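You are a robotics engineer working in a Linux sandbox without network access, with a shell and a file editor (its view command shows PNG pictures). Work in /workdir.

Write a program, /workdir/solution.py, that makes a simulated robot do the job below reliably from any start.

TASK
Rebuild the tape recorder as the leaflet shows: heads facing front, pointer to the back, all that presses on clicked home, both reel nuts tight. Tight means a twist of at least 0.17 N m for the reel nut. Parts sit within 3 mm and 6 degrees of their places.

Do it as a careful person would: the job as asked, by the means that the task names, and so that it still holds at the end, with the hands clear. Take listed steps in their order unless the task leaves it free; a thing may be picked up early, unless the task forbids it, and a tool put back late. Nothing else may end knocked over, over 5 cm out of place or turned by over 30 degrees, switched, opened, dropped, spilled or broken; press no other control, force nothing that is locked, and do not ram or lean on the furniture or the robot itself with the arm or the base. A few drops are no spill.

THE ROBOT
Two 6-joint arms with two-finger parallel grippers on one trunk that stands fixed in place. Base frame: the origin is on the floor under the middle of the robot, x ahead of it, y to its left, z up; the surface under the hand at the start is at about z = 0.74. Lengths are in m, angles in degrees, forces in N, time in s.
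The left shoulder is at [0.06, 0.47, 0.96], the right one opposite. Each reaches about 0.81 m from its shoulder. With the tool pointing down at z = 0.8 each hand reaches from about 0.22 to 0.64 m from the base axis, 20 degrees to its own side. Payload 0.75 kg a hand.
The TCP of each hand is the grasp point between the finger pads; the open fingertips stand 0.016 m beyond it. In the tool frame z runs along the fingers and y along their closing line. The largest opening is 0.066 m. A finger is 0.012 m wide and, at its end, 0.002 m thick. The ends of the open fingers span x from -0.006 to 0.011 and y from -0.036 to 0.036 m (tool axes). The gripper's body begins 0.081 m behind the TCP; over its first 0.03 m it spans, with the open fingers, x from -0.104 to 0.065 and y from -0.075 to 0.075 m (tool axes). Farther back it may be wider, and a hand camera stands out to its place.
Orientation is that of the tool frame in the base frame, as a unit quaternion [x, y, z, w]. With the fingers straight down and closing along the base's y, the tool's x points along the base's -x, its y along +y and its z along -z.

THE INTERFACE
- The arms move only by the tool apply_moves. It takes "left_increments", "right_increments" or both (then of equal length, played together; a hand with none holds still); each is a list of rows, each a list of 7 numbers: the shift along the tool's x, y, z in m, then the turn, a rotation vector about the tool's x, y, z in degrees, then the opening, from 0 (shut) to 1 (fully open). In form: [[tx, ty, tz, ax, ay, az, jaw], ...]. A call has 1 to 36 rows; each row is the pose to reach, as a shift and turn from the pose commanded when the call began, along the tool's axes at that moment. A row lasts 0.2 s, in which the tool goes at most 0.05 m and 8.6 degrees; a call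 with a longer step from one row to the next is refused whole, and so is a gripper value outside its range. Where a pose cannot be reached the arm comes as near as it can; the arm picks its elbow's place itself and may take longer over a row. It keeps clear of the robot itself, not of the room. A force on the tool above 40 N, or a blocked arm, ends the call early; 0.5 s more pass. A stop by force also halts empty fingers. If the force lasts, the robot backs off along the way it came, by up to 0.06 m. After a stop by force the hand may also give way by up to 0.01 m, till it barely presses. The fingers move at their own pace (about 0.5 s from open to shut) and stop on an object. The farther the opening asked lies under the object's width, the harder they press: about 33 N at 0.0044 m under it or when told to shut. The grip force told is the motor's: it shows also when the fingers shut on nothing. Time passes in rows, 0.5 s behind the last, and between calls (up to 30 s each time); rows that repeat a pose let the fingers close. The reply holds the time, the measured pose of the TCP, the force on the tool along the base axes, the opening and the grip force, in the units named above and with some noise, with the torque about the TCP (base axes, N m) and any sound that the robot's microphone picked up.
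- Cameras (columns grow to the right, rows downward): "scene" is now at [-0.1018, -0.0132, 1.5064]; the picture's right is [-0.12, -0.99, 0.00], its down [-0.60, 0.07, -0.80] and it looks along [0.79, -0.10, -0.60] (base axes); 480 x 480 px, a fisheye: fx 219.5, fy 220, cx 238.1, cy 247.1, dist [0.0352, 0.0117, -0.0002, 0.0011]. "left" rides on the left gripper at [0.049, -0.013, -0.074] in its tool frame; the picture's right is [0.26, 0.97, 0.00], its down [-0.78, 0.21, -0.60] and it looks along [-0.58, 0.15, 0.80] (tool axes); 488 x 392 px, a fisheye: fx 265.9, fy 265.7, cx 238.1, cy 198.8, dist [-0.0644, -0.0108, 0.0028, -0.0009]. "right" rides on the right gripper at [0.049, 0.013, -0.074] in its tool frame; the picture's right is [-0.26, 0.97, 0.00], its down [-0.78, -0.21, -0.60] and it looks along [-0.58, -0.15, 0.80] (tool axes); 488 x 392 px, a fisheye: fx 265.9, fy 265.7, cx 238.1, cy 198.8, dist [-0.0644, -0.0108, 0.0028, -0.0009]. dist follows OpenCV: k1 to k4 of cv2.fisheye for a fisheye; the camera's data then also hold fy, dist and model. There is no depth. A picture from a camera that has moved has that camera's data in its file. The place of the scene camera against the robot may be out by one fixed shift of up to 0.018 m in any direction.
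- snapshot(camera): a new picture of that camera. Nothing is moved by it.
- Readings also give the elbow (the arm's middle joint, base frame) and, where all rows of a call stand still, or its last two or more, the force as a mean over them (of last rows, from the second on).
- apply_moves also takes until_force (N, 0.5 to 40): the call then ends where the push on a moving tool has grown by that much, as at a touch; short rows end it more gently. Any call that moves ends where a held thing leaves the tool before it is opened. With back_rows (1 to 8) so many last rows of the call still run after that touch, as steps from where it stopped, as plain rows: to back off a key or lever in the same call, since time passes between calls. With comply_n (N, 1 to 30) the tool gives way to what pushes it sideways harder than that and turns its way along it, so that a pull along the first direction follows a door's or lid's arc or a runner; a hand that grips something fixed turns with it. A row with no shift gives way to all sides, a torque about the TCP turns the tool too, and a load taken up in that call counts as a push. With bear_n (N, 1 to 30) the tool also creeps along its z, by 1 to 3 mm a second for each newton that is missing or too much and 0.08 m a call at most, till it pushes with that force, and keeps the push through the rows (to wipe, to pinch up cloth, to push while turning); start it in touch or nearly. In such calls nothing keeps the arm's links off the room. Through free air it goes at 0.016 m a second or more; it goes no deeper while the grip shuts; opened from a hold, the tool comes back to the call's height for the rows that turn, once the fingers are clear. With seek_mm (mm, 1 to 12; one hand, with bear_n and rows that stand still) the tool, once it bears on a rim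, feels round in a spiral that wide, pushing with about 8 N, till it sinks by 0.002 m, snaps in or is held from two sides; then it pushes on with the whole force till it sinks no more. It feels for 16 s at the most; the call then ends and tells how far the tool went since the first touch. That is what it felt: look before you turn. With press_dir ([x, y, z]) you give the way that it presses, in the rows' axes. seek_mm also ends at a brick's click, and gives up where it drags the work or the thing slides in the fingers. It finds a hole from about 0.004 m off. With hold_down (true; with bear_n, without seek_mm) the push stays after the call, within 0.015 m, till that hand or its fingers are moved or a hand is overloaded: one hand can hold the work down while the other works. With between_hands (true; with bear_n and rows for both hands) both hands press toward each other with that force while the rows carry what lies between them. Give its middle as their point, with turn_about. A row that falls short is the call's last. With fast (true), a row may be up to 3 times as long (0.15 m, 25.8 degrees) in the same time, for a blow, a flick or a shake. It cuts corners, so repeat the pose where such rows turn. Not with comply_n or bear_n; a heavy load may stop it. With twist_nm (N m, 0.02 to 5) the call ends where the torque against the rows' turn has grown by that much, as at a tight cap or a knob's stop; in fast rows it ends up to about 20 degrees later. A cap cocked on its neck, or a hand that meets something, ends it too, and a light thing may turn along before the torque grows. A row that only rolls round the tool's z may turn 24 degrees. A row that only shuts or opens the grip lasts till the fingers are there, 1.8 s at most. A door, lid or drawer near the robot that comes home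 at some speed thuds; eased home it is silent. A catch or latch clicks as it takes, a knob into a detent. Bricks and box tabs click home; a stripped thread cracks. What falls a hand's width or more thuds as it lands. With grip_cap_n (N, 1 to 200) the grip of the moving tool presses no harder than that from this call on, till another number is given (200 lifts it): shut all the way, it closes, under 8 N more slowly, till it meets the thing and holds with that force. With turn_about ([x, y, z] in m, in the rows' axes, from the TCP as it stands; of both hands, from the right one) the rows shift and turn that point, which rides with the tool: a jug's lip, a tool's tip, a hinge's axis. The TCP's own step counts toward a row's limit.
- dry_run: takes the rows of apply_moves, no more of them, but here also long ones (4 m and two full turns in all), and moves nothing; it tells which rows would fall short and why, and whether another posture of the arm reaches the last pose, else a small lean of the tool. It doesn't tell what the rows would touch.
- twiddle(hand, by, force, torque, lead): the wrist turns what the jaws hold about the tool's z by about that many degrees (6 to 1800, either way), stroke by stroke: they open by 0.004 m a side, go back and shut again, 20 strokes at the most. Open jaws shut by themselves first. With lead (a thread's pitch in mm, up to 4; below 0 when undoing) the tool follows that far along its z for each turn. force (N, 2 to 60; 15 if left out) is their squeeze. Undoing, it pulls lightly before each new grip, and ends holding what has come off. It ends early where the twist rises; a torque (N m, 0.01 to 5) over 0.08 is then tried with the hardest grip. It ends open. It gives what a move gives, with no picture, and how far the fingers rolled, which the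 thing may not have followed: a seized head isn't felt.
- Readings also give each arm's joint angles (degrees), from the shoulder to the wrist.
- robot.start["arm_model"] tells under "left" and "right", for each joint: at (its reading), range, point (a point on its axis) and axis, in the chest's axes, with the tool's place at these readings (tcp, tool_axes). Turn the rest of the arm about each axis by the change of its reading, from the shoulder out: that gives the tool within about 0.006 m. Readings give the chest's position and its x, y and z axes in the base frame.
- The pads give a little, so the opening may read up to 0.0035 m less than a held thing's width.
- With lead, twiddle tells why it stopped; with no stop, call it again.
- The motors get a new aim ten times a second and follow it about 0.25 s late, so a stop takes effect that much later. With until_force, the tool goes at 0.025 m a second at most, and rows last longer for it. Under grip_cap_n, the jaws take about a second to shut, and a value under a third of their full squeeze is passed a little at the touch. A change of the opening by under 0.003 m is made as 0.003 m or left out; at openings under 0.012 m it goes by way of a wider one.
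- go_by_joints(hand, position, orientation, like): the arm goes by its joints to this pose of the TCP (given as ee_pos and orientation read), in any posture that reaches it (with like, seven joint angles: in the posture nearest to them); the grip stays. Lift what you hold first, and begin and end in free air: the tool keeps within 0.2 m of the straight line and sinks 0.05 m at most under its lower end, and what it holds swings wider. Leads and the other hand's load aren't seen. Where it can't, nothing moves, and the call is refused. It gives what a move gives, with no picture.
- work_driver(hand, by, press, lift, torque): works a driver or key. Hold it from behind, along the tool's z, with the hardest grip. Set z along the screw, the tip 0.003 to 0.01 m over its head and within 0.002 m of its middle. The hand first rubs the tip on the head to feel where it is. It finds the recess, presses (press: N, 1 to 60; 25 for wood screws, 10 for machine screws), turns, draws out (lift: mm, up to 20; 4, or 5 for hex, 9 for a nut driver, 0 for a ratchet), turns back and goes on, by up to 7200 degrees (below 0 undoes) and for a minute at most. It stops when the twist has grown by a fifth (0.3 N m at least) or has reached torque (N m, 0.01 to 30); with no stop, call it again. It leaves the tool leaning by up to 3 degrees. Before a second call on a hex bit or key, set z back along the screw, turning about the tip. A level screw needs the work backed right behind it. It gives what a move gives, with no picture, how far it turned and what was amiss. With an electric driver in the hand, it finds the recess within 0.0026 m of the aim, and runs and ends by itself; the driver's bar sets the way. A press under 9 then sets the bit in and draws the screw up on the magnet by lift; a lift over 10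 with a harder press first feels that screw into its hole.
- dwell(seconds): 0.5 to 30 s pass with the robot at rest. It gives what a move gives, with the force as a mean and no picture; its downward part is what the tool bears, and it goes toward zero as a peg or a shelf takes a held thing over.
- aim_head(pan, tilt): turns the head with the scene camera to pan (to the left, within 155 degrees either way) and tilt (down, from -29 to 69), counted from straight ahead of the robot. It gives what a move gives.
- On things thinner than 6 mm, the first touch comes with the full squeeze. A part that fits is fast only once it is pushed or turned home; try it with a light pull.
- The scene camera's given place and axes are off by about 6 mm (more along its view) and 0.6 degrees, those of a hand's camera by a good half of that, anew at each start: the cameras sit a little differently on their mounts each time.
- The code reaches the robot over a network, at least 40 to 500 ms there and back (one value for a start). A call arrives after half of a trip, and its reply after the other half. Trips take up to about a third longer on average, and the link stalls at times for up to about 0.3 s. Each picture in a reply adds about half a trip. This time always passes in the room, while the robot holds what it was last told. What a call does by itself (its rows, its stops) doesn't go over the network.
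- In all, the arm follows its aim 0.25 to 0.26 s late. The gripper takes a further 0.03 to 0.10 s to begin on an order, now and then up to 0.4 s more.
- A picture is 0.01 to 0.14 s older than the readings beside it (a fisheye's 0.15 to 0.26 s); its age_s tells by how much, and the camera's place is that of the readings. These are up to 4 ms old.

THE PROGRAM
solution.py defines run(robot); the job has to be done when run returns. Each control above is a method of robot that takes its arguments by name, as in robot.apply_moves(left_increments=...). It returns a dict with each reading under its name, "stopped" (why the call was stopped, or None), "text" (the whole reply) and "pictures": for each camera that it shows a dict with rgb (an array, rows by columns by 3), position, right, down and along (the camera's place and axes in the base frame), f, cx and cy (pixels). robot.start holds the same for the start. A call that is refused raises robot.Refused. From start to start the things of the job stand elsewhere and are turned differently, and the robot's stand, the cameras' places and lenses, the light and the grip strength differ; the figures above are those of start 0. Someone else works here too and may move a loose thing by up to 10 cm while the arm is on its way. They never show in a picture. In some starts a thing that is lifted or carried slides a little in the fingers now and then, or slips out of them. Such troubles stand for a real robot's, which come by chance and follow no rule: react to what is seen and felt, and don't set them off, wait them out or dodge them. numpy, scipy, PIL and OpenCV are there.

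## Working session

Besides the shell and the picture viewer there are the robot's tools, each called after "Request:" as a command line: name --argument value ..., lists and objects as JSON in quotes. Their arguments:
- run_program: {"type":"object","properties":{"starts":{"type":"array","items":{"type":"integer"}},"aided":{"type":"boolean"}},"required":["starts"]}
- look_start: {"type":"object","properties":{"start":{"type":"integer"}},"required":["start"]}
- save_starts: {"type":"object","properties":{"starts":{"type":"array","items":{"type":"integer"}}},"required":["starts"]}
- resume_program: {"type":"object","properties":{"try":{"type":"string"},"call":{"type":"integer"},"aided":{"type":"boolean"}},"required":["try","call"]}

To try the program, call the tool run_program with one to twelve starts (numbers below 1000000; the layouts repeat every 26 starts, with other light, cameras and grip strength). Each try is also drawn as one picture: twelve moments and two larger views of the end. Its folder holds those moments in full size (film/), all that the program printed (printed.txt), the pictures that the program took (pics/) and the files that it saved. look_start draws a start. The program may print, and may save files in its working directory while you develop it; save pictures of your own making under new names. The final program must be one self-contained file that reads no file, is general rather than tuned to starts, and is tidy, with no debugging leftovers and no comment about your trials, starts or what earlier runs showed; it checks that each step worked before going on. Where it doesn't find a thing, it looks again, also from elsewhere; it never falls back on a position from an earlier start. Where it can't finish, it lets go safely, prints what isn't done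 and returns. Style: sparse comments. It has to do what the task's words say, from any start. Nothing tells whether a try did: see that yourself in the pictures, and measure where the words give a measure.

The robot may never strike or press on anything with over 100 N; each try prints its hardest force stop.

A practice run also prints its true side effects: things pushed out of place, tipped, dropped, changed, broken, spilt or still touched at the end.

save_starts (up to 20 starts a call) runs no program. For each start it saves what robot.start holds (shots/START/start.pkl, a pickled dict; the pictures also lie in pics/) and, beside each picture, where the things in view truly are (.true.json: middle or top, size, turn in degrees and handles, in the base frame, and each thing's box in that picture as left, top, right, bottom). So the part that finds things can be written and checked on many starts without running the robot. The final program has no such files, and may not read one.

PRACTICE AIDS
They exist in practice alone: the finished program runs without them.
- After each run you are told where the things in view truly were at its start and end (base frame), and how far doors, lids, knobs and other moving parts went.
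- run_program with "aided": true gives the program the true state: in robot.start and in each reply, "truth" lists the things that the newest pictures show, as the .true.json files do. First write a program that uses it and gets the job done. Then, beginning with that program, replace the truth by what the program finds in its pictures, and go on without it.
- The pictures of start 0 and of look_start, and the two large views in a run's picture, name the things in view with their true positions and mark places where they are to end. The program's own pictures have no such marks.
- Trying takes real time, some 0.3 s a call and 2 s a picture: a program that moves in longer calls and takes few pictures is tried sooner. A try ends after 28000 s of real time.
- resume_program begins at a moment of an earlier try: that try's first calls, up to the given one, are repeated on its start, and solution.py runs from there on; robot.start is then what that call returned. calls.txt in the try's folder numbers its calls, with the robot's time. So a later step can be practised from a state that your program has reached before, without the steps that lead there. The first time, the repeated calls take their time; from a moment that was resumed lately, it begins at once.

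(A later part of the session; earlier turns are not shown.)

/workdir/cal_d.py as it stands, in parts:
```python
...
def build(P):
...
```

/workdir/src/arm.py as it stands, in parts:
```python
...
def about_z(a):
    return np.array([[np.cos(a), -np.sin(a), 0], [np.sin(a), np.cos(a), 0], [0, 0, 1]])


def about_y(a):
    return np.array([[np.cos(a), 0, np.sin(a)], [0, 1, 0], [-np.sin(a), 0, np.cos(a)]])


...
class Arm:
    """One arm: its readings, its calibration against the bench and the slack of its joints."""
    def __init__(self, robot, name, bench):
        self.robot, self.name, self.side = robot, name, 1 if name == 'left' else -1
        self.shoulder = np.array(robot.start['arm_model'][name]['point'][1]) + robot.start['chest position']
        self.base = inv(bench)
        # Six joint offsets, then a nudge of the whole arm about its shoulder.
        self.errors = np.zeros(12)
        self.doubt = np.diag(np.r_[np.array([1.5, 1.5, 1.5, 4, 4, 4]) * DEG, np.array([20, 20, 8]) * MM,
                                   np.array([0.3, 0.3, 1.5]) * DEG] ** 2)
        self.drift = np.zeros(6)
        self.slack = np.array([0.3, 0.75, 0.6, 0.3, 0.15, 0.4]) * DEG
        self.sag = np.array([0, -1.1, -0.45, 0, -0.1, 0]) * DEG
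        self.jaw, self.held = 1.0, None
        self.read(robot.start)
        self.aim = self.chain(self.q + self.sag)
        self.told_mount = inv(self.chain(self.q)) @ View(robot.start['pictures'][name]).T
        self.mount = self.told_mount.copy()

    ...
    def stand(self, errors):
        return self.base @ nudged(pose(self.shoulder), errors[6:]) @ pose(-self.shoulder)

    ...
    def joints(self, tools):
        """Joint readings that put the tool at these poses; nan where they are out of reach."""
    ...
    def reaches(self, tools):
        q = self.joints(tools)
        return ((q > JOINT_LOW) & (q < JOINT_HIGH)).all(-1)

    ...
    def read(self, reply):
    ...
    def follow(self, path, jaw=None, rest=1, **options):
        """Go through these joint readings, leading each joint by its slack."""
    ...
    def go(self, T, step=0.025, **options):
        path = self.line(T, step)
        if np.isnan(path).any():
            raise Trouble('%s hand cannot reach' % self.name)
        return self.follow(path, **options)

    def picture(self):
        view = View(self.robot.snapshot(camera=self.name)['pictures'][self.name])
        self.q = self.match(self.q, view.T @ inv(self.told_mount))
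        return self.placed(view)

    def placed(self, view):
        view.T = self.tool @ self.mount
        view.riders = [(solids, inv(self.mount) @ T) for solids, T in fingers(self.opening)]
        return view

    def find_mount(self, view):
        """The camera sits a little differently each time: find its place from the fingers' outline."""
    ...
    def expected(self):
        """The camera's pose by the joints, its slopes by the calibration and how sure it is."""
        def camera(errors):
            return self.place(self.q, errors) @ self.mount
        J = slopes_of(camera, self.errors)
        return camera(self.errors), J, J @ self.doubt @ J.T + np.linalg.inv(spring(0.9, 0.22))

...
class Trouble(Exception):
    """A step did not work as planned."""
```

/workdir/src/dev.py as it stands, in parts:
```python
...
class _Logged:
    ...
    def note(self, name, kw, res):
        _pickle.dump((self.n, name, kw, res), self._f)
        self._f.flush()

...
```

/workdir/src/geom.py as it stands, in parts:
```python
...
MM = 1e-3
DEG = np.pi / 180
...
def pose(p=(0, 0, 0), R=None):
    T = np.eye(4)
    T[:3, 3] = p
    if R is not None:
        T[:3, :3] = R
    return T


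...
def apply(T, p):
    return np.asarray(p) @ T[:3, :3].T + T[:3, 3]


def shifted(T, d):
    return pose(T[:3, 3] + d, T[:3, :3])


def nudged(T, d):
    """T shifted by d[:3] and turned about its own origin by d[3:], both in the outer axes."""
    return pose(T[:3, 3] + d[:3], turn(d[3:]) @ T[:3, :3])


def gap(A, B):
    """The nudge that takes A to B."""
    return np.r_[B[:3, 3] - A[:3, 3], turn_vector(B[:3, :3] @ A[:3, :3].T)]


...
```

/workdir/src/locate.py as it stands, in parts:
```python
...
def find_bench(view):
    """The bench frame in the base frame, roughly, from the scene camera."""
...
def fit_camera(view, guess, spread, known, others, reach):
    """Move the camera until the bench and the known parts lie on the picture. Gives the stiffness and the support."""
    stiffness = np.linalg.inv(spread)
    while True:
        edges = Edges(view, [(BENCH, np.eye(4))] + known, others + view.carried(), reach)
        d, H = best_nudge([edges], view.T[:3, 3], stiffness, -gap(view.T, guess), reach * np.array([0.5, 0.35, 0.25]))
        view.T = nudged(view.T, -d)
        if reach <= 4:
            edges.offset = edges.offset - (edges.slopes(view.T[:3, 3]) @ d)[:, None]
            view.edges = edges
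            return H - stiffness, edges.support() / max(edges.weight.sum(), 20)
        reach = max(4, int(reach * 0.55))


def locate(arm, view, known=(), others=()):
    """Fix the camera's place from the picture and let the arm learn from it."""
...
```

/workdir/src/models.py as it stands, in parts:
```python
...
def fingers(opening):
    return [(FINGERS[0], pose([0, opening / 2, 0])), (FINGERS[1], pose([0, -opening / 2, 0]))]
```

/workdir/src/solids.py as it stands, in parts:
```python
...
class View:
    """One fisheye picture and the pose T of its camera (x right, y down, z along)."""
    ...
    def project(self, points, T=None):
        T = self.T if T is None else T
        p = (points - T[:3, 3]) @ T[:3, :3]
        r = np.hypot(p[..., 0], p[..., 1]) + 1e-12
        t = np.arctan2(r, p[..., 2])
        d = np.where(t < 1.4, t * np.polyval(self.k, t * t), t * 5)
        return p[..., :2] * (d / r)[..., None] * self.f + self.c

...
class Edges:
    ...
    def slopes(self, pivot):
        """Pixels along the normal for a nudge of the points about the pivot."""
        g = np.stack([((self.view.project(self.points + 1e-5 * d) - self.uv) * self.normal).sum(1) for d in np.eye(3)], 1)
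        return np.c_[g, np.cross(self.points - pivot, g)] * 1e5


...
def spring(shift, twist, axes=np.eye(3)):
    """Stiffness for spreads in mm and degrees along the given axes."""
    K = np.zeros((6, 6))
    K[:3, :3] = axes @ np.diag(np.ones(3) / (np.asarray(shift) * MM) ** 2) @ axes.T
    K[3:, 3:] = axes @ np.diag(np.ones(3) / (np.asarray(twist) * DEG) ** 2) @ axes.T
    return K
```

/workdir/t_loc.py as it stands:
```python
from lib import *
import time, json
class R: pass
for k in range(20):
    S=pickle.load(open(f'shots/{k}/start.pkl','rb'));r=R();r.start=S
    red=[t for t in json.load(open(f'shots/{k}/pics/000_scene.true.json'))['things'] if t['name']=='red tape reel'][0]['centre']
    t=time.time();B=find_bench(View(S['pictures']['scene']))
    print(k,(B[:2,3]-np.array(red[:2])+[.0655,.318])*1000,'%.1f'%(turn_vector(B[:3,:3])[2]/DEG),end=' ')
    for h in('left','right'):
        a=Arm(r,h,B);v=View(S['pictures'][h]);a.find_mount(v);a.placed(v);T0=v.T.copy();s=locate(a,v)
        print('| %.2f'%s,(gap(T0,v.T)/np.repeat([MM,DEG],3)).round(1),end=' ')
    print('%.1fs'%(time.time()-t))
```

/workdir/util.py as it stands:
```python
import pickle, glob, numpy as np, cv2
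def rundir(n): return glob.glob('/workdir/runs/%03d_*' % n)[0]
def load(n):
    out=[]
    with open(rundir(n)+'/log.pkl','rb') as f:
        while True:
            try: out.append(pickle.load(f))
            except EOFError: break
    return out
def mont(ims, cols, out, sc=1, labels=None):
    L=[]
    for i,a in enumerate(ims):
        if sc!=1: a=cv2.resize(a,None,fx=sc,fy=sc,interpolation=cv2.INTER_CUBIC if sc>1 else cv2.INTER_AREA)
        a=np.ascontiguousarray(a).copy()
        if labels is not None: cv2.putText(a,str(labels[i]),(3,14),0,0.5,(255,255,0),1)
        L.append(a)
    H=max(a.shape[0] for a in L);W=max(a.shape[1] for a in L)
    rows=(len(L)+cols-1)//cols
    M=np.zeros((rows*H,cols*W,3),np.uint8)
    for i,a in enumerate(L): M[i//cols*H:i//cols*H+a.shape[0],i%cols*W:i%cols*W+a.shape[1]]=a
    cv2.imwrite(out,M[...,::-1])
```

View /workdir/v/a.png

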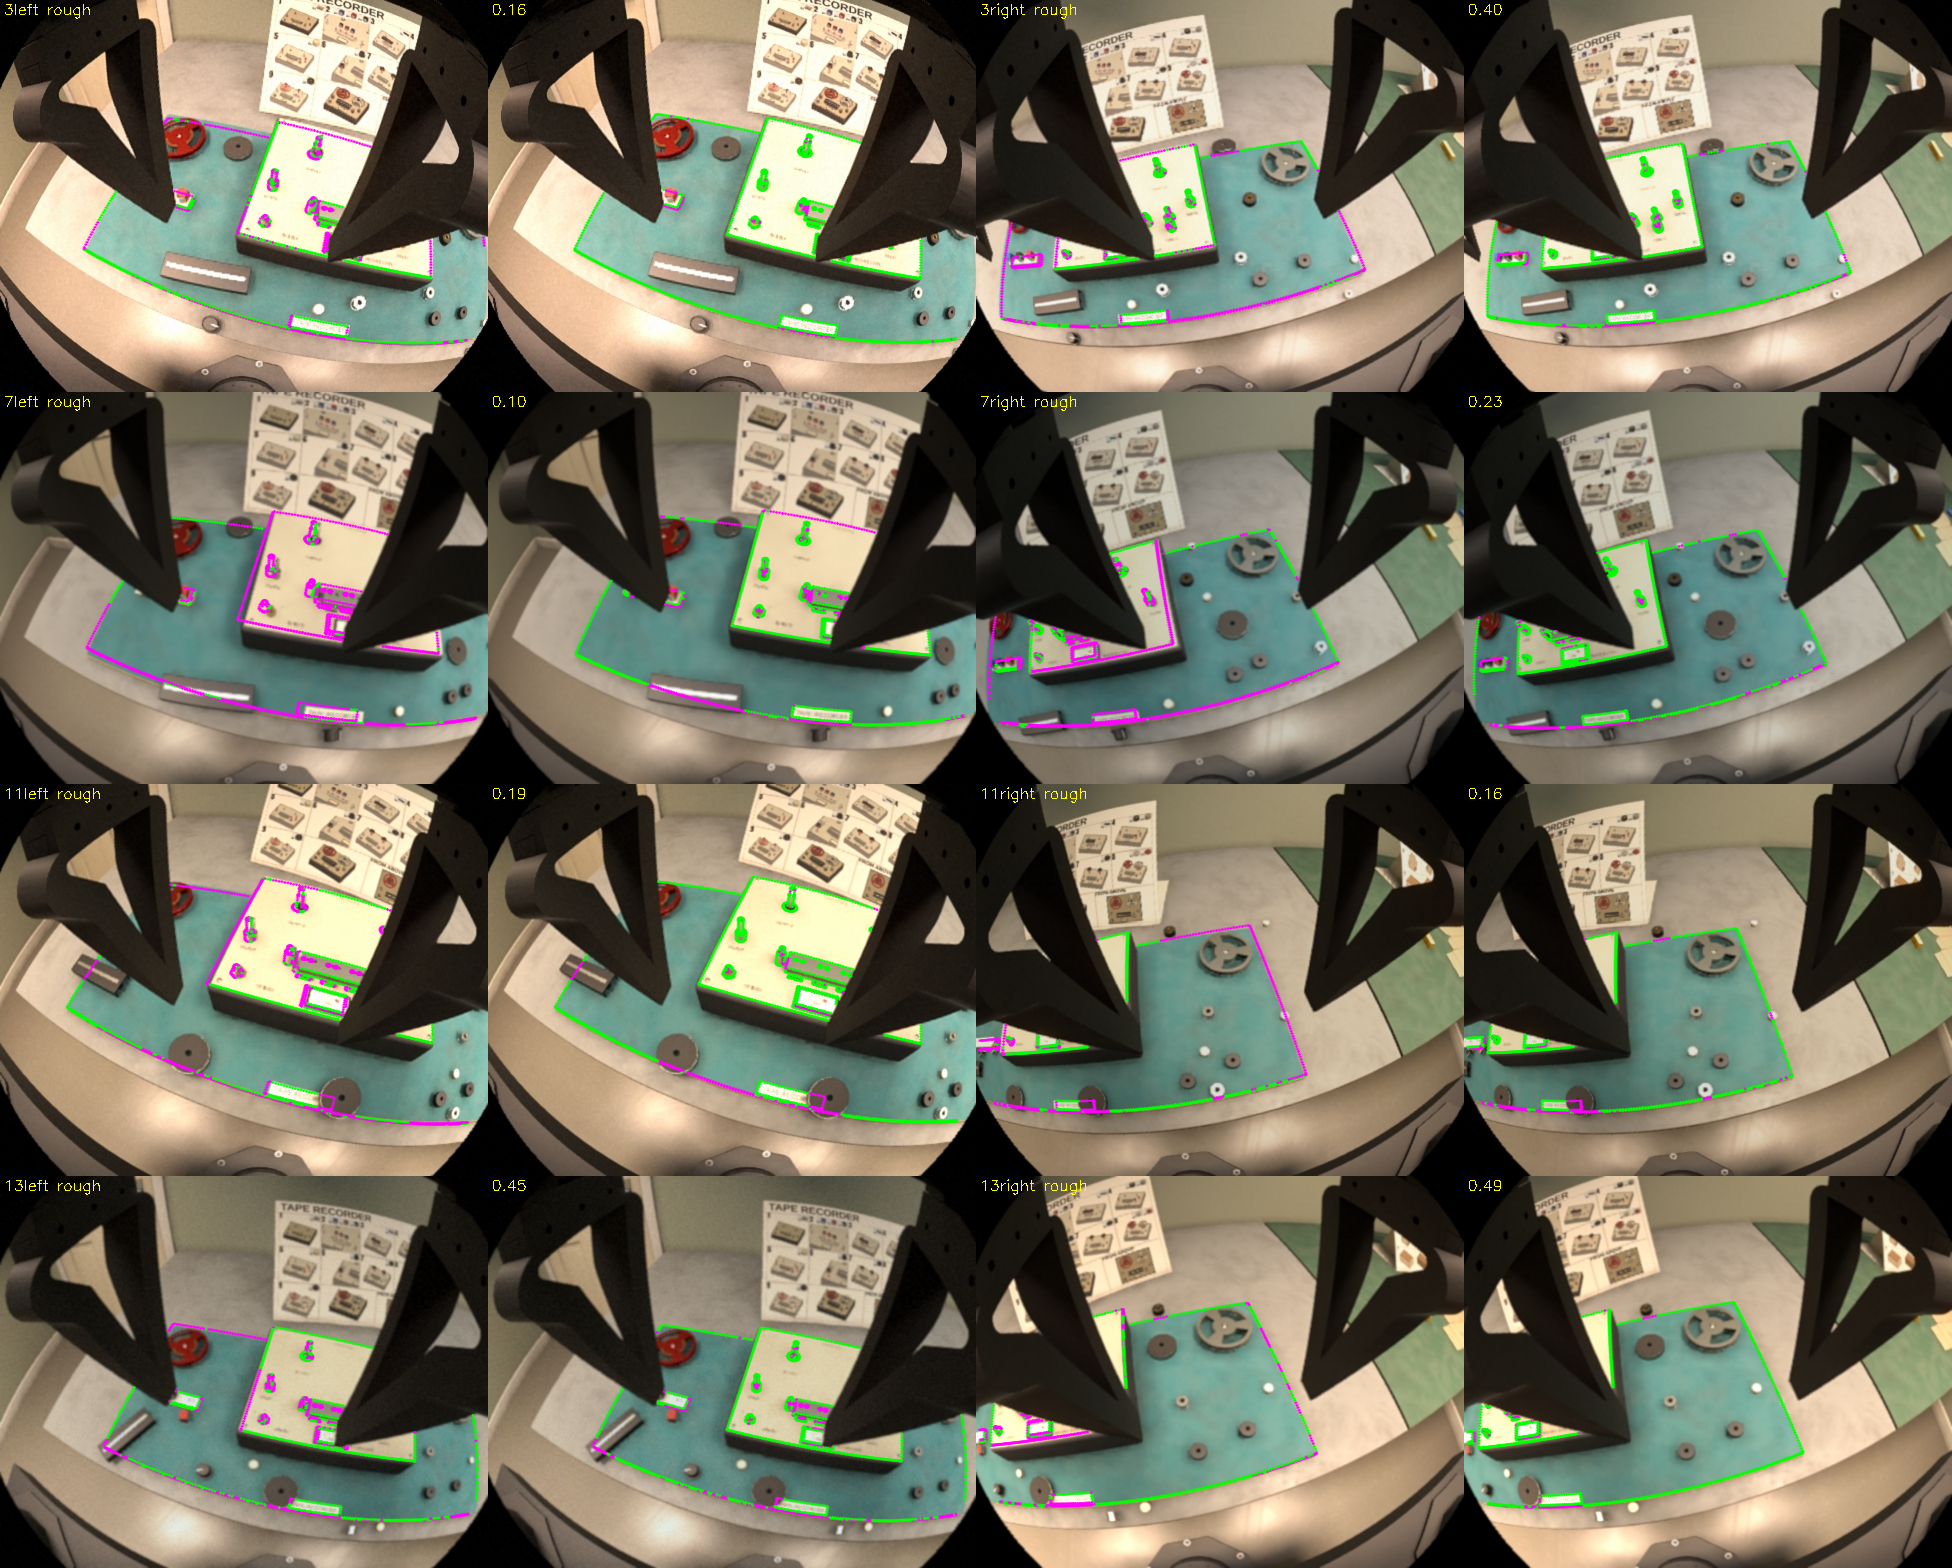

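```bash
cd /workdir && python - <<'EOF'
s=open('src/locate.py').read()
s=s.replace("""        view.T = nudged(view.T, -d)
        if reach <= 4:
            edges.offset = edges.offset - (edges.slopes(view.T[:3, 3]) @ d)[:, None]
""","""        edges.offset = edges.offset - (edges.slopes(view.T[:3, 3]) @ d)[:, None]
        view.T = nudged(view.T, -d)
        if reach <= 4:
""")
open('src/locate.py','w').write(s)
EOF
python t_loc.py
```

```text
0 [-3.17 10.24] 0.0 | 0.87 [ 2.3 10.3 -0.   3.9  0.2 -0.4] | 0.90 [-1.4  7.4  6.9  3.4  3.7 -2. ] 0.7s
1 [29.17 18.33] -1.1 | 0.67 [36.7 26.4  5.   0.6  1.8  0.8] | 0.85 [32.3 22.1  4.3 -1.6  1.8 -2.1] 0.7s
2 [-14.17   4.52] 0.0 | 0.75 [-15.5   2.4   0.2  -2.2   0.8   1.7] | 0.80 [-5.   6.6  0.8 -1.7  1.6 -2.7] 0.7s
3 [13.5   2.14] 0.0 | 0.87 [16.2  2.7  6.2 -2.4  2.9  2.4] | 0.75 [10.7  2.1  4.4  2.6 -0.2  2.8] 0.7s
4 [19.17 18.33] 0.0 | 0.81 [19.8 13.2 -0.7  2.2 -3.1  0.1] | 0.75 [17.3 23.2  0.1  0.1 -1.5  1.1] 0.7s
5 [ 12.5  -17.38] 0.0 | 0.84 [ 11.5 -14.6   3.9  -1.7   0.9  -3.2] | 0.73 [ 13.  -18.6  -2.9  -1.9  -2.4   5.4] 0.7s
6 [25.83 11.19] 1.1 | 0.82 [26.   6.   4.5 -1.   0.5  2.1] | 0.71 [31.8  1.9  8.4  2.7  2.9  1.7] 0.7s
7 [12.5  17.86] 0.0 | 0.63 [14.4 17.9  4.  -0.1  0.1 -1.3] | 0.67 [14.5 20.4  8.3  1.4  0.9 -1.5] 0.7s
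8 [-17.5   10.24] 0.0 | 0.87 [-17.1  15.    5.2  -5.6   1.   -0.9] | 0.68 [-18.9  16.9   4.8   2.3   0.2  -2.6] 0.7s
9 [ -7.5  -18.81] 0.0 | 0.72 [ -3.6 -14.4   4.   -0.1   2.6   0.8] | 0.83 [ -3.8 -20.1   2.6  -1.    1.2   0.3] 0.7s
10 [-19.83   4.52] 0.0 | 0.67 [-15.8   6.9   0.1   0.6   1.6   2.3] | 0.78 [-19.4   8.3   3.8   0.1  -0.1   1.1] 0.7s
11 [ 0.17 10.71] 0.0 | 0.75 [ 3.2 11.4  4.4 -1.2  1.9  3.7] | 0.69 [-0.7 14.3  2.9 -0.4 -0.1  1.5] 0.7s
12 [-7.5  12.14] 0.0 | 0.79 [-4.8 12.4  3.8 -1.6  1.6  2.3] | 0.52 [-9.1 17.8  4.7  3.3 -0.2  0.5] 0.7s
13 [-0.83 -2.62] 0.0 | 0.66 [-1.  -8.8  2.1  0.8 -1.7  1.1] | 0.80 [ 4.6  0.5  5.3 -0.9  2.5 -2.3] 0.6s
14 [5.83 4.52] 0.0 | 0.76 [ 9.1  0.5 -7.2  4.  -3.6 -1.2] | 0.75 [11.4  5.3  7.8  0.1  2.6 -0.1] 0.7s
15 [ 9.17 18.33] 0.0 | 0.69 [17.5 22.9  1.   2.9  0.8 -3.3] | 0.71 [13.3 24.1  3.6  0.5  0.7 -3.6] 0.7s
16 [-4.17  4.05] 0.0 | 0.88 [ 1.1 12.   2.5  1.5  1.7 -2.5] | 0.87 [ 0.6 -0.3  8.   1.6  3.4  0.2] 0.7s
17 [ 3.5 26.9] 0.0 | 0.87 [ 7.9 28.6  3.5 -0.2  1.9  2.7] | 0.91 [10.4 24.2  4.7 -1.8  2.6 -3.1] 0.7s
18 [-9.83 -9.29] 0.0 | 0.86 [-6.1 -7.8  3.   1.   0.2 -0.2] | 0.93 [ -8.7 -12.2   3.1   1.1   1.5  -0.2] 0.7s
19 [-9.83 -4.52] 1.1 | 0.83 [-10.   -3.6   1.4   0.1   1.6  -0.3] | 0.89 [-7.1 -1.6 -2.8 -2.6 -3.8  2.1] 0.6s
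```

```bash
cd /workdir && cat > build.sh <<'EOF'
#!/bin/bash
# usage: build.sh file...   (core modules are put first, the dev wrapper last)
cd /workdir
cat src/geom.py src/solids.py src/models.py src/arm.py src/locate.py "$@" src/dev.py > solution.py
python -c "import ast;ast.parse(open('/workdir/solution.py').read())"
EOF
chmod +x build.sh
cat > exp/common.py <<'EOF'

np.set_printoptions(precision=2, suppress=True, linewidth=200)
U6 = np.repeat([MM, DEG], 3)

def axes(heading, lean=0.0):
    return about_z(heading) @ about_y(-lean) @ np.diag([-1.0, 1, -1])

def swing(arm, T, **kw):
    q = arm.joints(nudged(T, -arm.drift))
    if np.isnan(q).any(): raise Trouble('reach')
    n = int(np.abs(q - arm.q).max() / (4 * DEG)) + 2
    s = np.arange(1, n + 1) / n
    s = s * s * (3 - 2 * s)
    return arm.follow(arm.q + (q - arm.q) * s[:, None], **kw)

def hop(arm, T, height=0.17):
    now = arm.tool
    if now[2, 3] < height: arm.go(shifted(now, Z * (height - now[2, 3])), rest=0)
    if T[2, 3] < height:
        swing(arm, shifted(T, Z * (height - T[2, 3])), rest=0); arm.go(T)
    else: swing(arm, T)

def look(arm, label='', known=()):
    v = arm.picture(); T0 = v.T.copy(); s = locate(arm, v, known)
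    print(DEV.n, label, arm.name, 'sup %.2f' % s, 'corr', gap(T0, v.T) / U6, 'drift', arm.drift / U6)
    DEV.note('view', {'label': label}, dict(T=v.T, tool=arm.tool, mount=arm.mount, q=arm.q, opening=arm.opening, support=s, guess=T0, spread=arm.expected()[2]))
    return v

def setup(robot):
    B = find_bench(View(robot.start['pictures']['scene']))
    arms = [Arm(robot, h, B) for h in ('left', 'right')]
    for a in arms:
        v = View(robot.start['pictures'][a.name]); a.find_mount(v); a.placed(v); print(a.name, locate(a, v))
    return arms

def bearing(arm, p):
    d = p - apply(arm.stand(arm.errors), arm.shoulder)
    return np.arctan2(d[1], d[0])
EOF
cat > exp/e2.py <<'EOF'

def run(robot):
    L, R = setup(robot)
    O = np.array([0.4765, 0.125, 0.751])
    homes = {L: pose([-0.2, 0.3, 0.3], axes(0)), R: pose([-0.2, -0.45, 0.3], axes(0))}
    hop(R, homes[R]); look(R, 'home')
    for a, p, h, l in [(L, (-0.08, 0.05, 0.18), -30, 0), (L, (-0.05, 0.1, 0.16), -80, -20), (L, (-0.05, 0.05, 0.16), 10, 20), (L, (-0.1, 0.2, 0.2), -40, -10),
                       (R, (-0.1, -0.2, 0.2), 40, 0), (R, (-0.08, -0.12, 0.17), 80, 10), (R, (-0.15, -0.2, 0.2), 0, -10)]:
        if a is R: hop(L, homes[L])
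        T = pose(p, axes(h * DEG, l * DEG)); hop(a, T); print(' miss', gap(T, a.tool) / U6); look(a, 'cal')
    hop(R, pose(np.array([0.38, -0.09, 1.08]) - O, axes(90 * DEG, 54 * DEG)))
    for h in (0, -45, -90, -135, -180):
        hop(L, pose(np.array([0.38, 0.10, 1.0]) - O, axes(h * DEG)))
        DEV.note('other', {}, L.tool); v = R.picture(); DEV.note('view', {'label': 'gripper'}, dict(T=v.T, other=L.tool))
    hop(L, homes[L]); hop(R, homes[R])
    parts = [(L, 'guide', (0.326, 0.126, 0.758)), (L, 'knob', (0.264, 0.064, 0.751)), (L, 'cover', (0.291, 0.285, 0.758)),
             (L, 'heads', (0.43, 0.415, 0.766)), (L, 'red', (0.542, 0.443, 0.765)),
             (R, 'cap', (0.311, 0.014, 0.756)), (R, 'nut', (0.332, -0.095, 0.758)), (R, 'pinch', (0.386, -0.134, 0.758)),
             (R, 'platform', (0.305, -0.246, 0.757)), (R, 'silver', (0.543, -0.193, 0.765))]
    for a, name, p in parts:
        if name == 'cap': hop(L, homes[L])
        p = np.array(p) - O
        b = bearing(a, p)
        first = True
        for h, l, back in [(0, -25, 0.045), (0, 25, 0.045), (-70 * a.side, 5, 0.045), (70 * a.side, 5, 0.045)]:
            Rm = axes(b + h * DEG, l * DEG)
            T = pose(p - Rm[:, 2] * back, Rm)
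            if not a.reaches(T): print('skip', name, h, l); continue
            hop(a, T, 0.15 if first else 0.07); first = False
            print(' miss', gap(T, a.tool) / U6); look(a, name)
    for a in (L, R): print(a.errors[:6] / DEG, a.errors[6:] / U6, a.sag / DEG)
EOF
./build.sh exp/common.py exp/e2.py
```

```text
(no output)
```

Request:
run_program --starts '[0]' --aided true

```text
start 0: the program ran to its end; ended at 362 s after 164 calls; force stops 2, the hardest at 52 N; side effects: none; picture: runs/005_start0/film.png
truly, at the start (base frame, m): guide roller middle [0.326, 0.126, 0.758], turned 139.0 degrees; guide roller middle [0.378, -0.23, 0.758], turned 173.0 degrees; rubber pinch roller middle [0.386, -0.134, 0.758], turned -13.0 degrees; reel platform middle [0.603, 0.327, 0.757], turned -5.0 degrees; reel platform middle [0.305, -0.246, 0.757], turned -42.0 degrees; red tape reel middle [0.542, 0.443, 0.765], turned -110.0 degrees; empty silver reel middle [0.543, -0.193, 0.765], turned -70.0 degrees; black erase head middle [0.447, 0.417, 0.759], turned 32.0 degrees; red record head middle [0.422, 0.377, 0.766], turned -90.0 degrees; blue play head middle [0.422, 0.453, 0.766], turned -90.0 degrees; head cover middle [0.291, 0.285, 0.758], turned -101.0 degrees; roller cap middle [0.527, -0.061, 0.756], turned 76.0 degrees; roller cap middle [0.311, 0.014, 0.756], turned -33.0 degrees; roller cap middle [0.448, -0.236, 0.756], turned -58.0 degrees; speed knob middle [0.264, 0.064, 0.751], turned 87.0 degrees; reel nut middle [0.332, -0.095, 0.758], turned -90.0 degrees
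truly, at the end (base frame, m): guide roller middle [0.378, -0.23, 0.758], turned 173.0 degrees; rubber pinch roller middle [0.386, -0.134, 0.758], turned -13.0 degrees; reel platform middle [0.603, 0.327, 0.757], turned -5.0 degrees; reel platform middle [0.305, -0.246, 0.757], turned -42.0 degrees; red tape reel middle [0.543, 0.443, 0.765], turned -107.0 degrees; empty silver reel middle [0.543, -0.193, 0.765], turned -70.0 degrees; black erase head middle [0.447, 0.417, 0.759], turned 32.0 degrees; red record head middle [0.422, 0.377, 0.766], turned -90.0 degrees; blue play head middle [0.422, 0.453, 0.766], turned -90.0 degrees; head cover middle [0.291, 0.285, 0.758], turned -101.0 degrees; roller cap middle [0.527, -0.061, 0.756], turned 76.0 degrees; roller cap middle [0.448, -0.236, 0.756], turned -58.0 degrees; speed knob middle [0.264, 0.064, 0.751], turned 87.0 degrees; tape recorder deck middle [0.477, 0.125, 0.803], turned -90.0 degrees; teal job board middle [0.447, 0.125, 0.753], turned -90.0 degrees; tape recorder leaflet middle [0.803, 0.114, 0.873], turned -82.0 degrees
real 311 cpu 3 calls 164
```

```bash
cd /workdir && cat runs/005_start0/out.txt | cut -c1-170; python - <<'EOF'
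from util import *
for n,name,kw,res in load(5):
    if isinstance(res,dict) and res.get('stopped'): print(n,res['text'][:700])
EOF
```

```text
left 0.8692892760068461
right 0.9048702762689349
2 home right sup 0.80 corr [-3.17  0.95  4.85 -0.14  0.33  0.02] drift [-0.32  0.02  0.18 -0.02  0.14  0.  ]
 miss [ 0.82 -0.92 -2.21 -0.18  0.15 -0.01]
4 cal left sup 0.89 corr [-1.15  0.51 -0.64 -0.06  0.06  0.13] drift [-0.16  0.09 -0.14 -0.02  0.03  0.03]
 miss [-2.39  0.56 -2.64  0.14  0.57  0.06]
7 cal left sup 0.73 corr [ 0.39 -0.03  0.29  0.13 -0.21  0.1 ] drift [ 0.24  0.3   0.05  0.05 -0.06  0.05]
 miss [-0.08  0.8  -3.08  0.42  0.07  0.14]
11 cal left sup 0.83 corr [-0.31 -0.72 -0.83 -0.12 -0.   -0.07] drift [-0.04 -0.38 -0.59 -0.04 -0.04 -0.03]
 miss [-2.43  2.51 -1.2   0.3  -0.1  -0.02]
14 cal left sup 0.82 corr [-0.17 -0.    0.6   0.04 -0.02  0.1 ] drift [ 0.01 -0.15  0.03  0.   -0.04  0.05]
 miss [-0.53  0.1  -7.05 -0.43  0.44 -0.24]
17 cal right sup 0.89 corr [-0.7   0.64 -0.85  0.09 -0.27  0.04] drift [-0.17  0.37 -0.15  0.03 -0.07  0.03]
 miss [-0.    0.66 -0.21  0.3   0.19  0.31]
20 cal right sup 0.90 corr [-0.45  0.55  0.45  0.1   0.02  0.  ] drift [-0.24  0.58  0.2   0.09 -0.04  0.02]
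 miss [-2.98 -0.21 -0.25 -0.39  0.25  0.02]
23 cal right sup 0.91 corr [ 0.91 -1.43 -1.32 -0.07 -0.08 -0.12] drift [ 0.62 -0.67 -0.78  0.02 -0.09 -0.06]
 miss [-1.37 -0.6  29.65  0.78 -1.16  0.6 ]
40 guide left sup 0.81 corr [-1.09  1.39  0.73  0.1  -0.15  0.05] drift [-0.35  0.74  0.61 -0.   -0.11  0.09]
skip guide 0 25
 miss [-2.55 11.48 31.57  9.45  1.35 18.2 ]
43 guide left sup 0.89 corr [ 1.24  1.07 -2.14 -0.41  0.18 -0.83] drift [-0.05  1.1  -0.96 -0.36  0.06 -0.63]
 miss [-0.25  1.72 -3.91  0.97  0.4   0.06]
46 guide left sup 0.73 corr [ 0.72 -2.36  0.27  0.29 -0.32  0.73] drift [ 0.43 -0.16 -0.14 -0.07 -0.22  0.08]
 miss [-1.27  8.42  0.61  0.49 -0.17 -0.25]
50 knob left sup 0.52 corr [ 2.76 -0.24  1.51  0.24  1.11  0.65] drift [0.43 0.6  0.72 0.23 0.66 0.62]
skip knob 0 25
 miss [ 1.86  0.39  0.    0.45 -0.84 -1.23]
54 knob left sup 0.98 corr [-0.31  0.33 -1.8  -0.01 -0.74 -0.63] drift [ 0.39  0.82 -1.1   0.16 -0.07 -0.02]
 miss [-5.33  3.19 -1.09  0.33  0.91 -0.06]
59 knob left sup 0.73 corr [-0.5  -1.47 -0.04 -0.09 -0.31  0.23] drift [ 0.08 -0.36 -0.58  0.02 -0.31  0.19]
 miss [-1.62  4.52 -1.35 -0.23 -0.08 -0.32]
63 cover left sup 0.64 corr [ 1.3  -0.37  1.35  0.19  0.4  -0.16] drift [ 0.4  -0.39  0.62  0.18  0.1   0.03]
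skip cover 0 25
 miss [ 1.96  3.64 -2.23  1.78 -0.86 -2.42]
67 cover left sup 0.67 corr [ 0.55  1.2  -1.45 -0.1   0.   -0.12] drift [ 0.45  0.66 -0.44  0.08  0.08 -0.08]
 miss [-6.61  2.16 -2.56  0.39  1.66 -1.52]
72 cover left sup 0.00 corr [0. 0. 0. 0. 0. 0.] drift [ 0.45  0.66 -0.44  0.08  0.08 -0.08]
 miss [-14.61   4.38 -11.33   0.4    0.07  -0.26]
76 heads left sup 0.83 corr [-0.11 -0.63 -0.29 -0.02 -0.22  0.05] drift [ 0.46  0.   -0.57  0.03 -0.13 -0.02]
skip heads 0 25
 miss [ 1.21  2.72 -4.06  0.89  0.05 -1.12]
80 heads left sup 0.82 corr [ 0.72  0.77  0.46 -0.05  0.29 -0.08] drift [ 0.44  0.5  -0.1   0.    0.14 -0.09]
 miss [-2.07 -3.97 -2.36 -0.49  0.5   0.14]
85 heads left sup 0.86 corr [ 0.11 -2.17  0.2   0.03 -0.25  0.05] drift [ 0.65 -1.3   0.14  0.03 -0.1  -0.04]
 miss [-12.26   0.53 -20.67  -0.1    0.58   0.05]
89 red left sup 0.91 corr [-1.02  1.24 -0.74 -0.04  0.07  0.16] drift [-0.34 -0.16 -0.35 -0.01 -0.04  0.11]
skip red 0 25
 miss [-0.81  0.54  0.04  0.26 -0.06 -0.51]
93 red left sup 0.77 corr [ 0.81  1.18 -1.21 -0.28 -0.11 -0.2 ] drift [ 0.44  0.4  -0.95 -0.22 -0.15 -0.08]
 miss [-1.7  -1.65 -0.42 -0.18  0.33 -0.45]
98 red left sup 0.74 corr [ 1.31 -0.54 -0.58  0.32 -0.07  0.05] drift [ 1.55  0.23 -1.05  0.08 -0.22 -0.03]
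skip cap 0 -25
 miss [-4.68 -2.19 -1.88  0.01  0.86 -0.54]
103 cap right sup 0.65 corr [ 0.73 -2.26  1.08  0.1  -0.14  0.17] drift [ 0.83 -0.42  0.19  0.16 -0.15  0.17]
 miss [-2.71 -1.27 -2.62 -0.19  0.46  0.17]
107 cap right sup 0.57 corr [ 0.26 -0.54  4.08 -1.03  0.43  0.21] drift [ 0.03 -2.01  2.58 -0.7   0.27  0.33]
 miss [-0.03 -0.65  0.53  0.28 -0.07  0.15]
112 cap right sup 0.60 corr [ 1.42  1.63 -3.3   0.41 -0.07 -0.75] drift [ 0.74 -0.49 -0.53 -0.22  0.17 -0.32]
 miss [-0.26 -2.78  6.57 -0.3  -0.12  0.65]
116 nut right sup 0.88 corr [-1.7   0.69 -2.03  0.35 -0.2   0.24] drift [-0.41  0.82 -1.94  0.1  -0.03 -0.07]
skip nut 0 25
 miss [ 1.87  0.3   1.34 -0.01 -0.12 -0.14]
120 nut right sup 0.75 corr [-1.16 -1.3   1.91 -0.14  0.18  0.19] drift [-1.39 -0.45 -0.1  -0.03  0.13  0.1 ]
 miss [-1.51 -1.82 -2.2   0.31  0.23 -0.44]
125 nut right sup 0.83 corr [ 2.58 -0.08 -0.9   0.27 -0.41 -0.15] drift [ 1.22 -0.29 -0.64  0.21 -0.23 -0.02]
 miss [-1.76 -3.21 -3.03 -0.96  0.27  0.02]
129 pinch right sup 0.92 corr [-0.51  1.42 -1.06  0.    0.25  0.03] drift [ 0.35  1.   -1.49  0.18  0.01  0.01]
skip pinch 0 25
 miss [ 2.22 -0.52  0.31  0.04 -0.17  0.14]
133 pinch right sup 0.79 corr [-2.71 -1.03  0.99 -0.07 -0.02  0.12] drift [-1.77  0.04 -0.41  0.11 -0.01  0.12]
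 miss [-0.2  -2.57 -1.27 -0.1   0.06 -0.28]
138 pinch right sup 0.68 corr [ 2.93 -0.36  0.03 -0.11 -0.2  -0.04] drift [ 1.15 -0.43 -0.14  0.   -0.19  0.08]
 miss [ 1.64 -0.22  0.25 -0.11 -0.22  0.37]
142 platform right sup 0.50 corr [-0.14  1.23 -0.07  0.12  0.08  0.01] drift [ 0.62  0.82 -0.17  0.12 -0.1   0.08]
skip platform 0 25
 miss [-1.8  -1.84 -3.77 -0.71  0.53  0.11]
146 platform right sup 0.57 corr [-2.08  1.58  1.18 -0.32  0.14  0.11] drift [-1.24  1.63  0.57 -0.18  0.03  0.15]
 miss [-2.55 -1.45 -3.   -0.38  0.59  0.02]
151 platform right sup 0.59 corr [ 3.59 -2.42  0.13  0.04 -0.56 -0.33] drift [ 2.1  -0.87  0.96 -0.13 -0.47 -0.13]
skip silver 0 -25
 miss [-2.36 -0.5  -2.9  -0.26  0.27  0.44]
155 silver right sup 0.79 corr [-1.12  1.32  0.27  0.36  0.33  0.08] drift [ 0.49  0.54  0.71  0.17 -0.13 -0.04]
 miss [-0.53 -1.54 -1.62 -0.49 -0.27  0.07]
159 silver right sup 0.90 corr [-1.72  1.09 -1.23  0.03  0.21  0.04] drift [-1.31  1.19 -0.34  0.16  0.03 -0.01]
 miss [-0.35 -1.69 -1.72 -0.42  0.19 -0.17]
164 silver right sup 0.87 corr [ 1.91 -1.74  1.44 -0.14 -0.1  -0.12] drift [ 0.51 -0.65  1.03  0.01 -0.06 -0.11]
[ 0.31  0.37 -0.2  -2.53  2.45  0.49] [ 4.84  7.63  0.64  0.17 -0.24 -0.32] [-2.66  0.89 -0.62  0.9  -4.91 -4.32]
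[-0.68  0.65  0.23  5.16 -1.01  1.  ] [-4.78  4.65  6.08  0.21 -0.34 -0.79] [-0.35 -2.2  -0.21 -0.52 -0.07 -0.05]
41 t: 95.4
left_ee_pos: [0.327, 0.1109, 0.8325]
left_orientation: [0.494, 0.852, 0.039, -0.169]
left_wrist_force: [-6.0, 7.9, 1.2]
left_torque: [-0.12, 0.0, -0.08]
left_opening: 0.0659
left_gripper_force: 0.0
left_joint angles: [52.0, 41.2, 0.0, 73.7, 3.0, 84.8, -9.0]
left_elbow: [0.2091, 0.2791, 1.146]
right_ee_pos: [0.2794, -0.33, 1.0493]
right_orientation: [-0.028, 0.999, -0.034, 0.024]
right_wrist_force: [-0.9, -0.7, -0.6]
right_torque: [0.06, -0.14, 0.02]
right_opening: 0.0659
right_gripper_force: 0.1
right_joint angles: [36.2, -18.7, 0.0, 111.6, -4.7, 87.2, 33.2]
right_elbow: [0.028, -0.4942, 1.2629]
left joints allow a turn about the tool's z of: [160.0, -180.0]
chest position: [0.0, 0.0
42 t: 97.8
left_ee_pos: [0.3214, 0.1341, 0.8338]
left_orientation: [0.78, 0.625, -0.027, -0.028]
left_wrist_force: [-5.0, 5.5, 1.2]
left_torque: [-0.08, 0.05, -0.05]
left_opening: 0.0659
left_gripper_force: 0.1
left_joint angles: [50.7, 26.8, 0.0, 97.2, 3.5, 59.3, -53.9]
left_elbow: [0.1802, 0.3239, 1.201]
right_ee_pos: [0.2794, -0.3301, 1.0493]
right_orientation: [-0.028, 0.999, -0.034, 0.024]
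right_wrist_force: [-0.8, -0.5, -1.6]
right_torque: [0.06, -0.08, -0.01]
right_opening: 0.0659
right_gripper_force: 0.0
right_joint angles: [36.2, -18.7, 0.0, 111.6, -4.7, 87.2, 33.2]
right_elbow: [0.028, -0.4942, 1.2629]
left joints allow a turn about the tool's z of: [120.0, -220.0]
chest position: [0.
```

View /workdir/runs/005_start0/film.png

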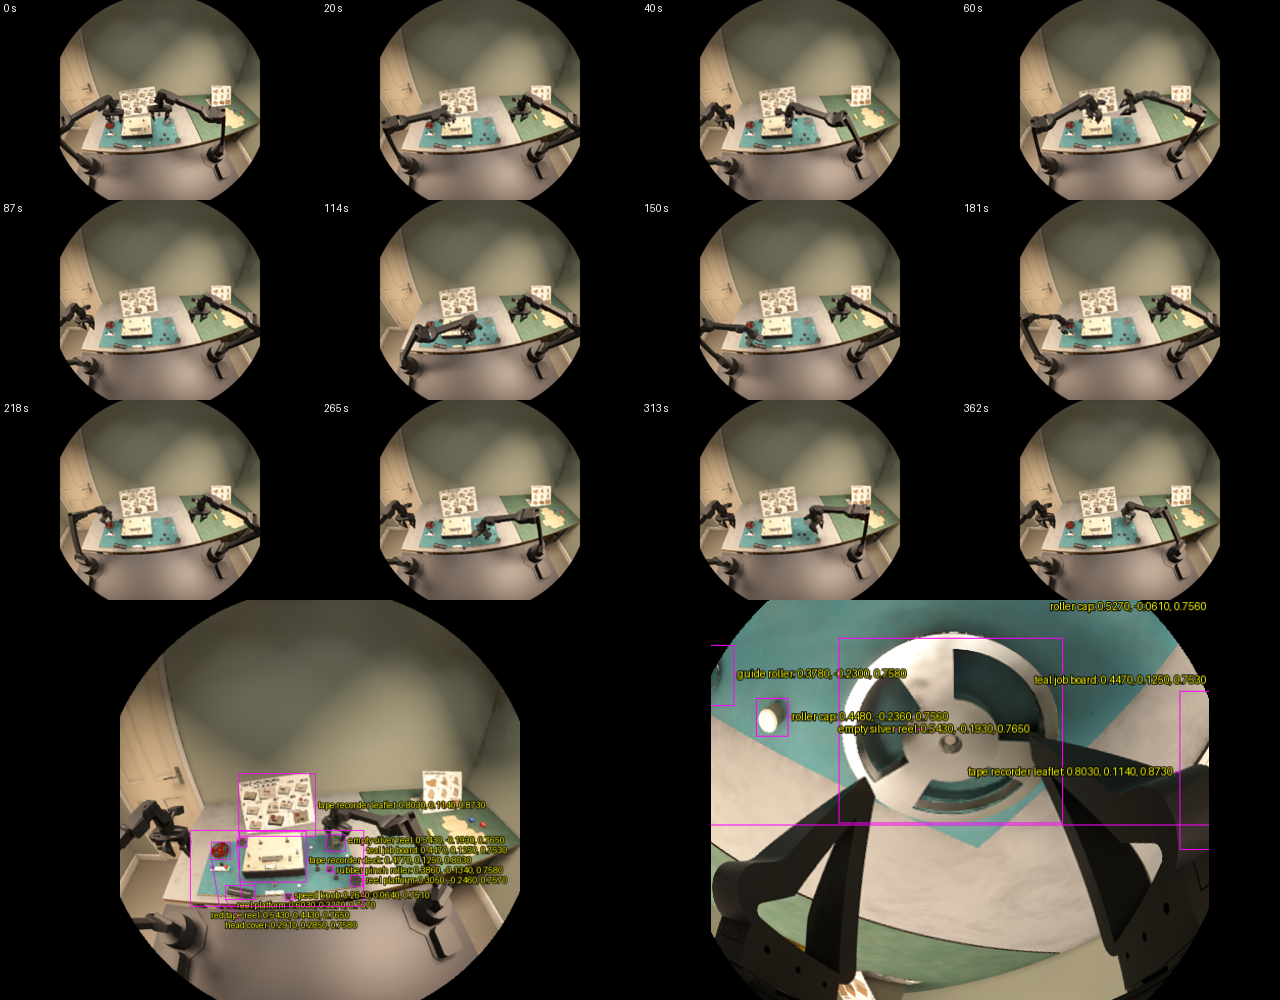

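```bash
cd /workdir && cat >> lib.py <<'EOF'
def noted(run):
    """views with the notes the program made"""
    out=[];v=None;last=None
    for n,name,kw,res in load(run):
        if isinstance(res,dict) and 't' in res: last=res
        if name=='snapshot':
            c=kw['camera'];v=View(res['pictures'][c]);v.name=c;v.n=n;v.truth=res.get('truth');v.read=last;v.T0=v.T.copy()
        if name=='view':
            v.label=kw['label'];v.info=res;v.T=res['T'].copy()
            if 'mount' in res: v.riders=[(s,inv(res['mount'])@T) for s,T in fingers(res['opening'])]
            out.append(v)
    return out
def u8(v): return np.clip(v.image,0,255).astype(np.uint8)
def crop(v,p,r,size=240,im=None,gamma=1):
    uv=v.project(np.asarray(p,float)); rp=r/np.linalg.norm(p-v.T[:3,3])*v.f[0]
    s=size/(2*rp); M=np.array([[-s,0,size/2+s*uv[0]],[0,-s,size/2+s*uv[1]]])
    out=cv2.warpAffine(u8(v) if im is None else im,M,(size,size),flags=cv2.INTER_CUBIC)
    return (255*(out/255.)**gamma).astype(np.uint8),M
EOF
python - <<'EOF'
from lib import *
V=[v for v in noted(5) if v.label=='gripper']
mont([(255*(u8(v)[::-1,::-1]/255.)**.6).astype(np.uint8) for v in V],3,'v/a.png',1.35,[v.n for v in V])
EOF
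```

```text
(no output)
```

View /workdir/v/a.png

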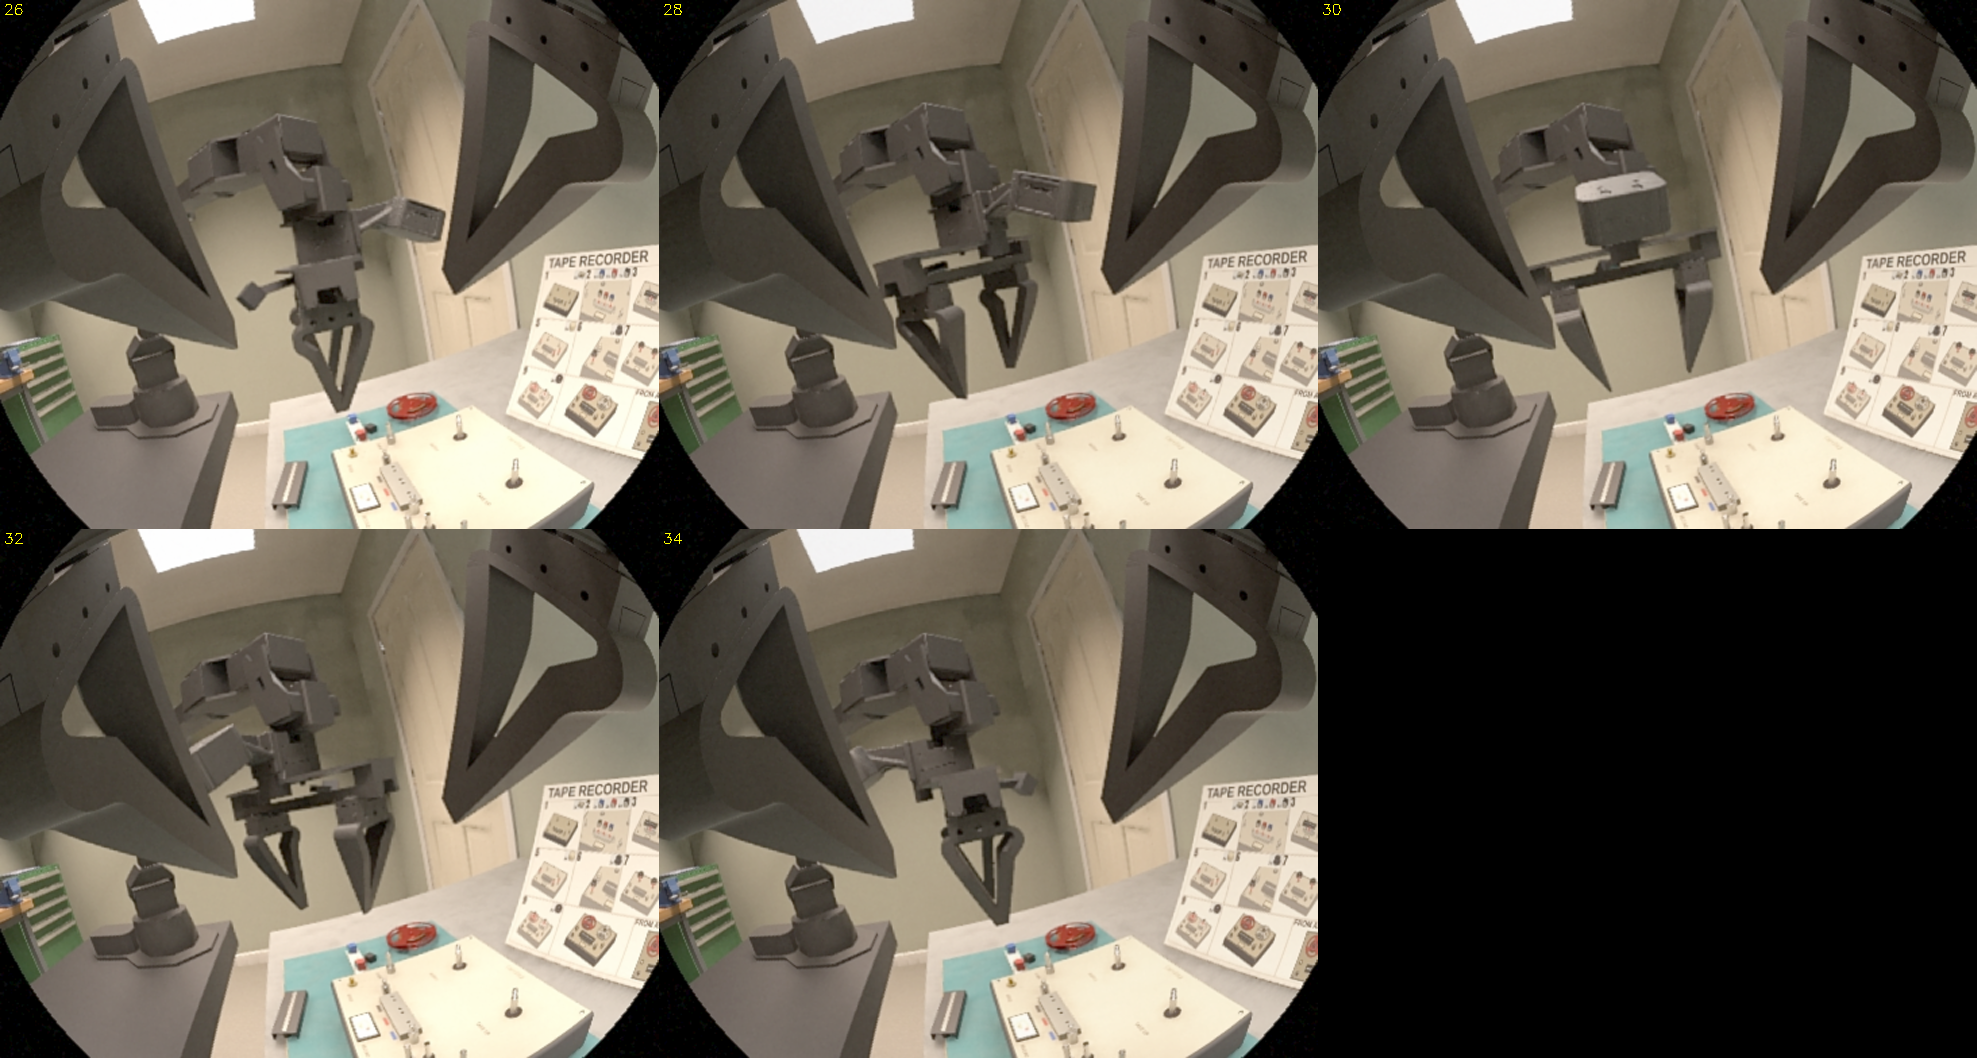

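```bash
cd /workdir && python - <<'EOF'
from lib import *
V={v.n:v for v in noted(5) if v.label=='gripper'}
ims=[]
for n,ax in ((26,0),(34,0),(30,1)):
    v=V[n];T=v.info['other']
    fit_camera(v,v.T.copy(),np.linalg.inv(spring(1.5,.3)),[(s,T@F) for s,F in fingers(.066)],[],10)
    im,M=crop(v,apply(T,[0,0,-.095]),.135,660,gamma=.6)
    def P(a,z):
        p=np.zeros(3);p[ax]=a*MM;p[2]=z*MM
        return tuple(int(k) for k in M@np.r_[v.project(apply(T,p)),1])
    for a in range(-120,121,20):
        for z in range(-240,21,20):
            cv2.circle(im,P(a,z),2,(255,0,0) if a==0 or z==0 else (0,255,0),-1)
            if z==20: cv2.putText(im,str(a),P(a,z),0,.4,(0,0,255))
            if a==-120: cv2.putText(im,str(z),P(a,z),0,.4,(0,0,255))
    ims.append(im)
mont(ims,3,'v/a.png')
EOF
```

```text
(no output)
```

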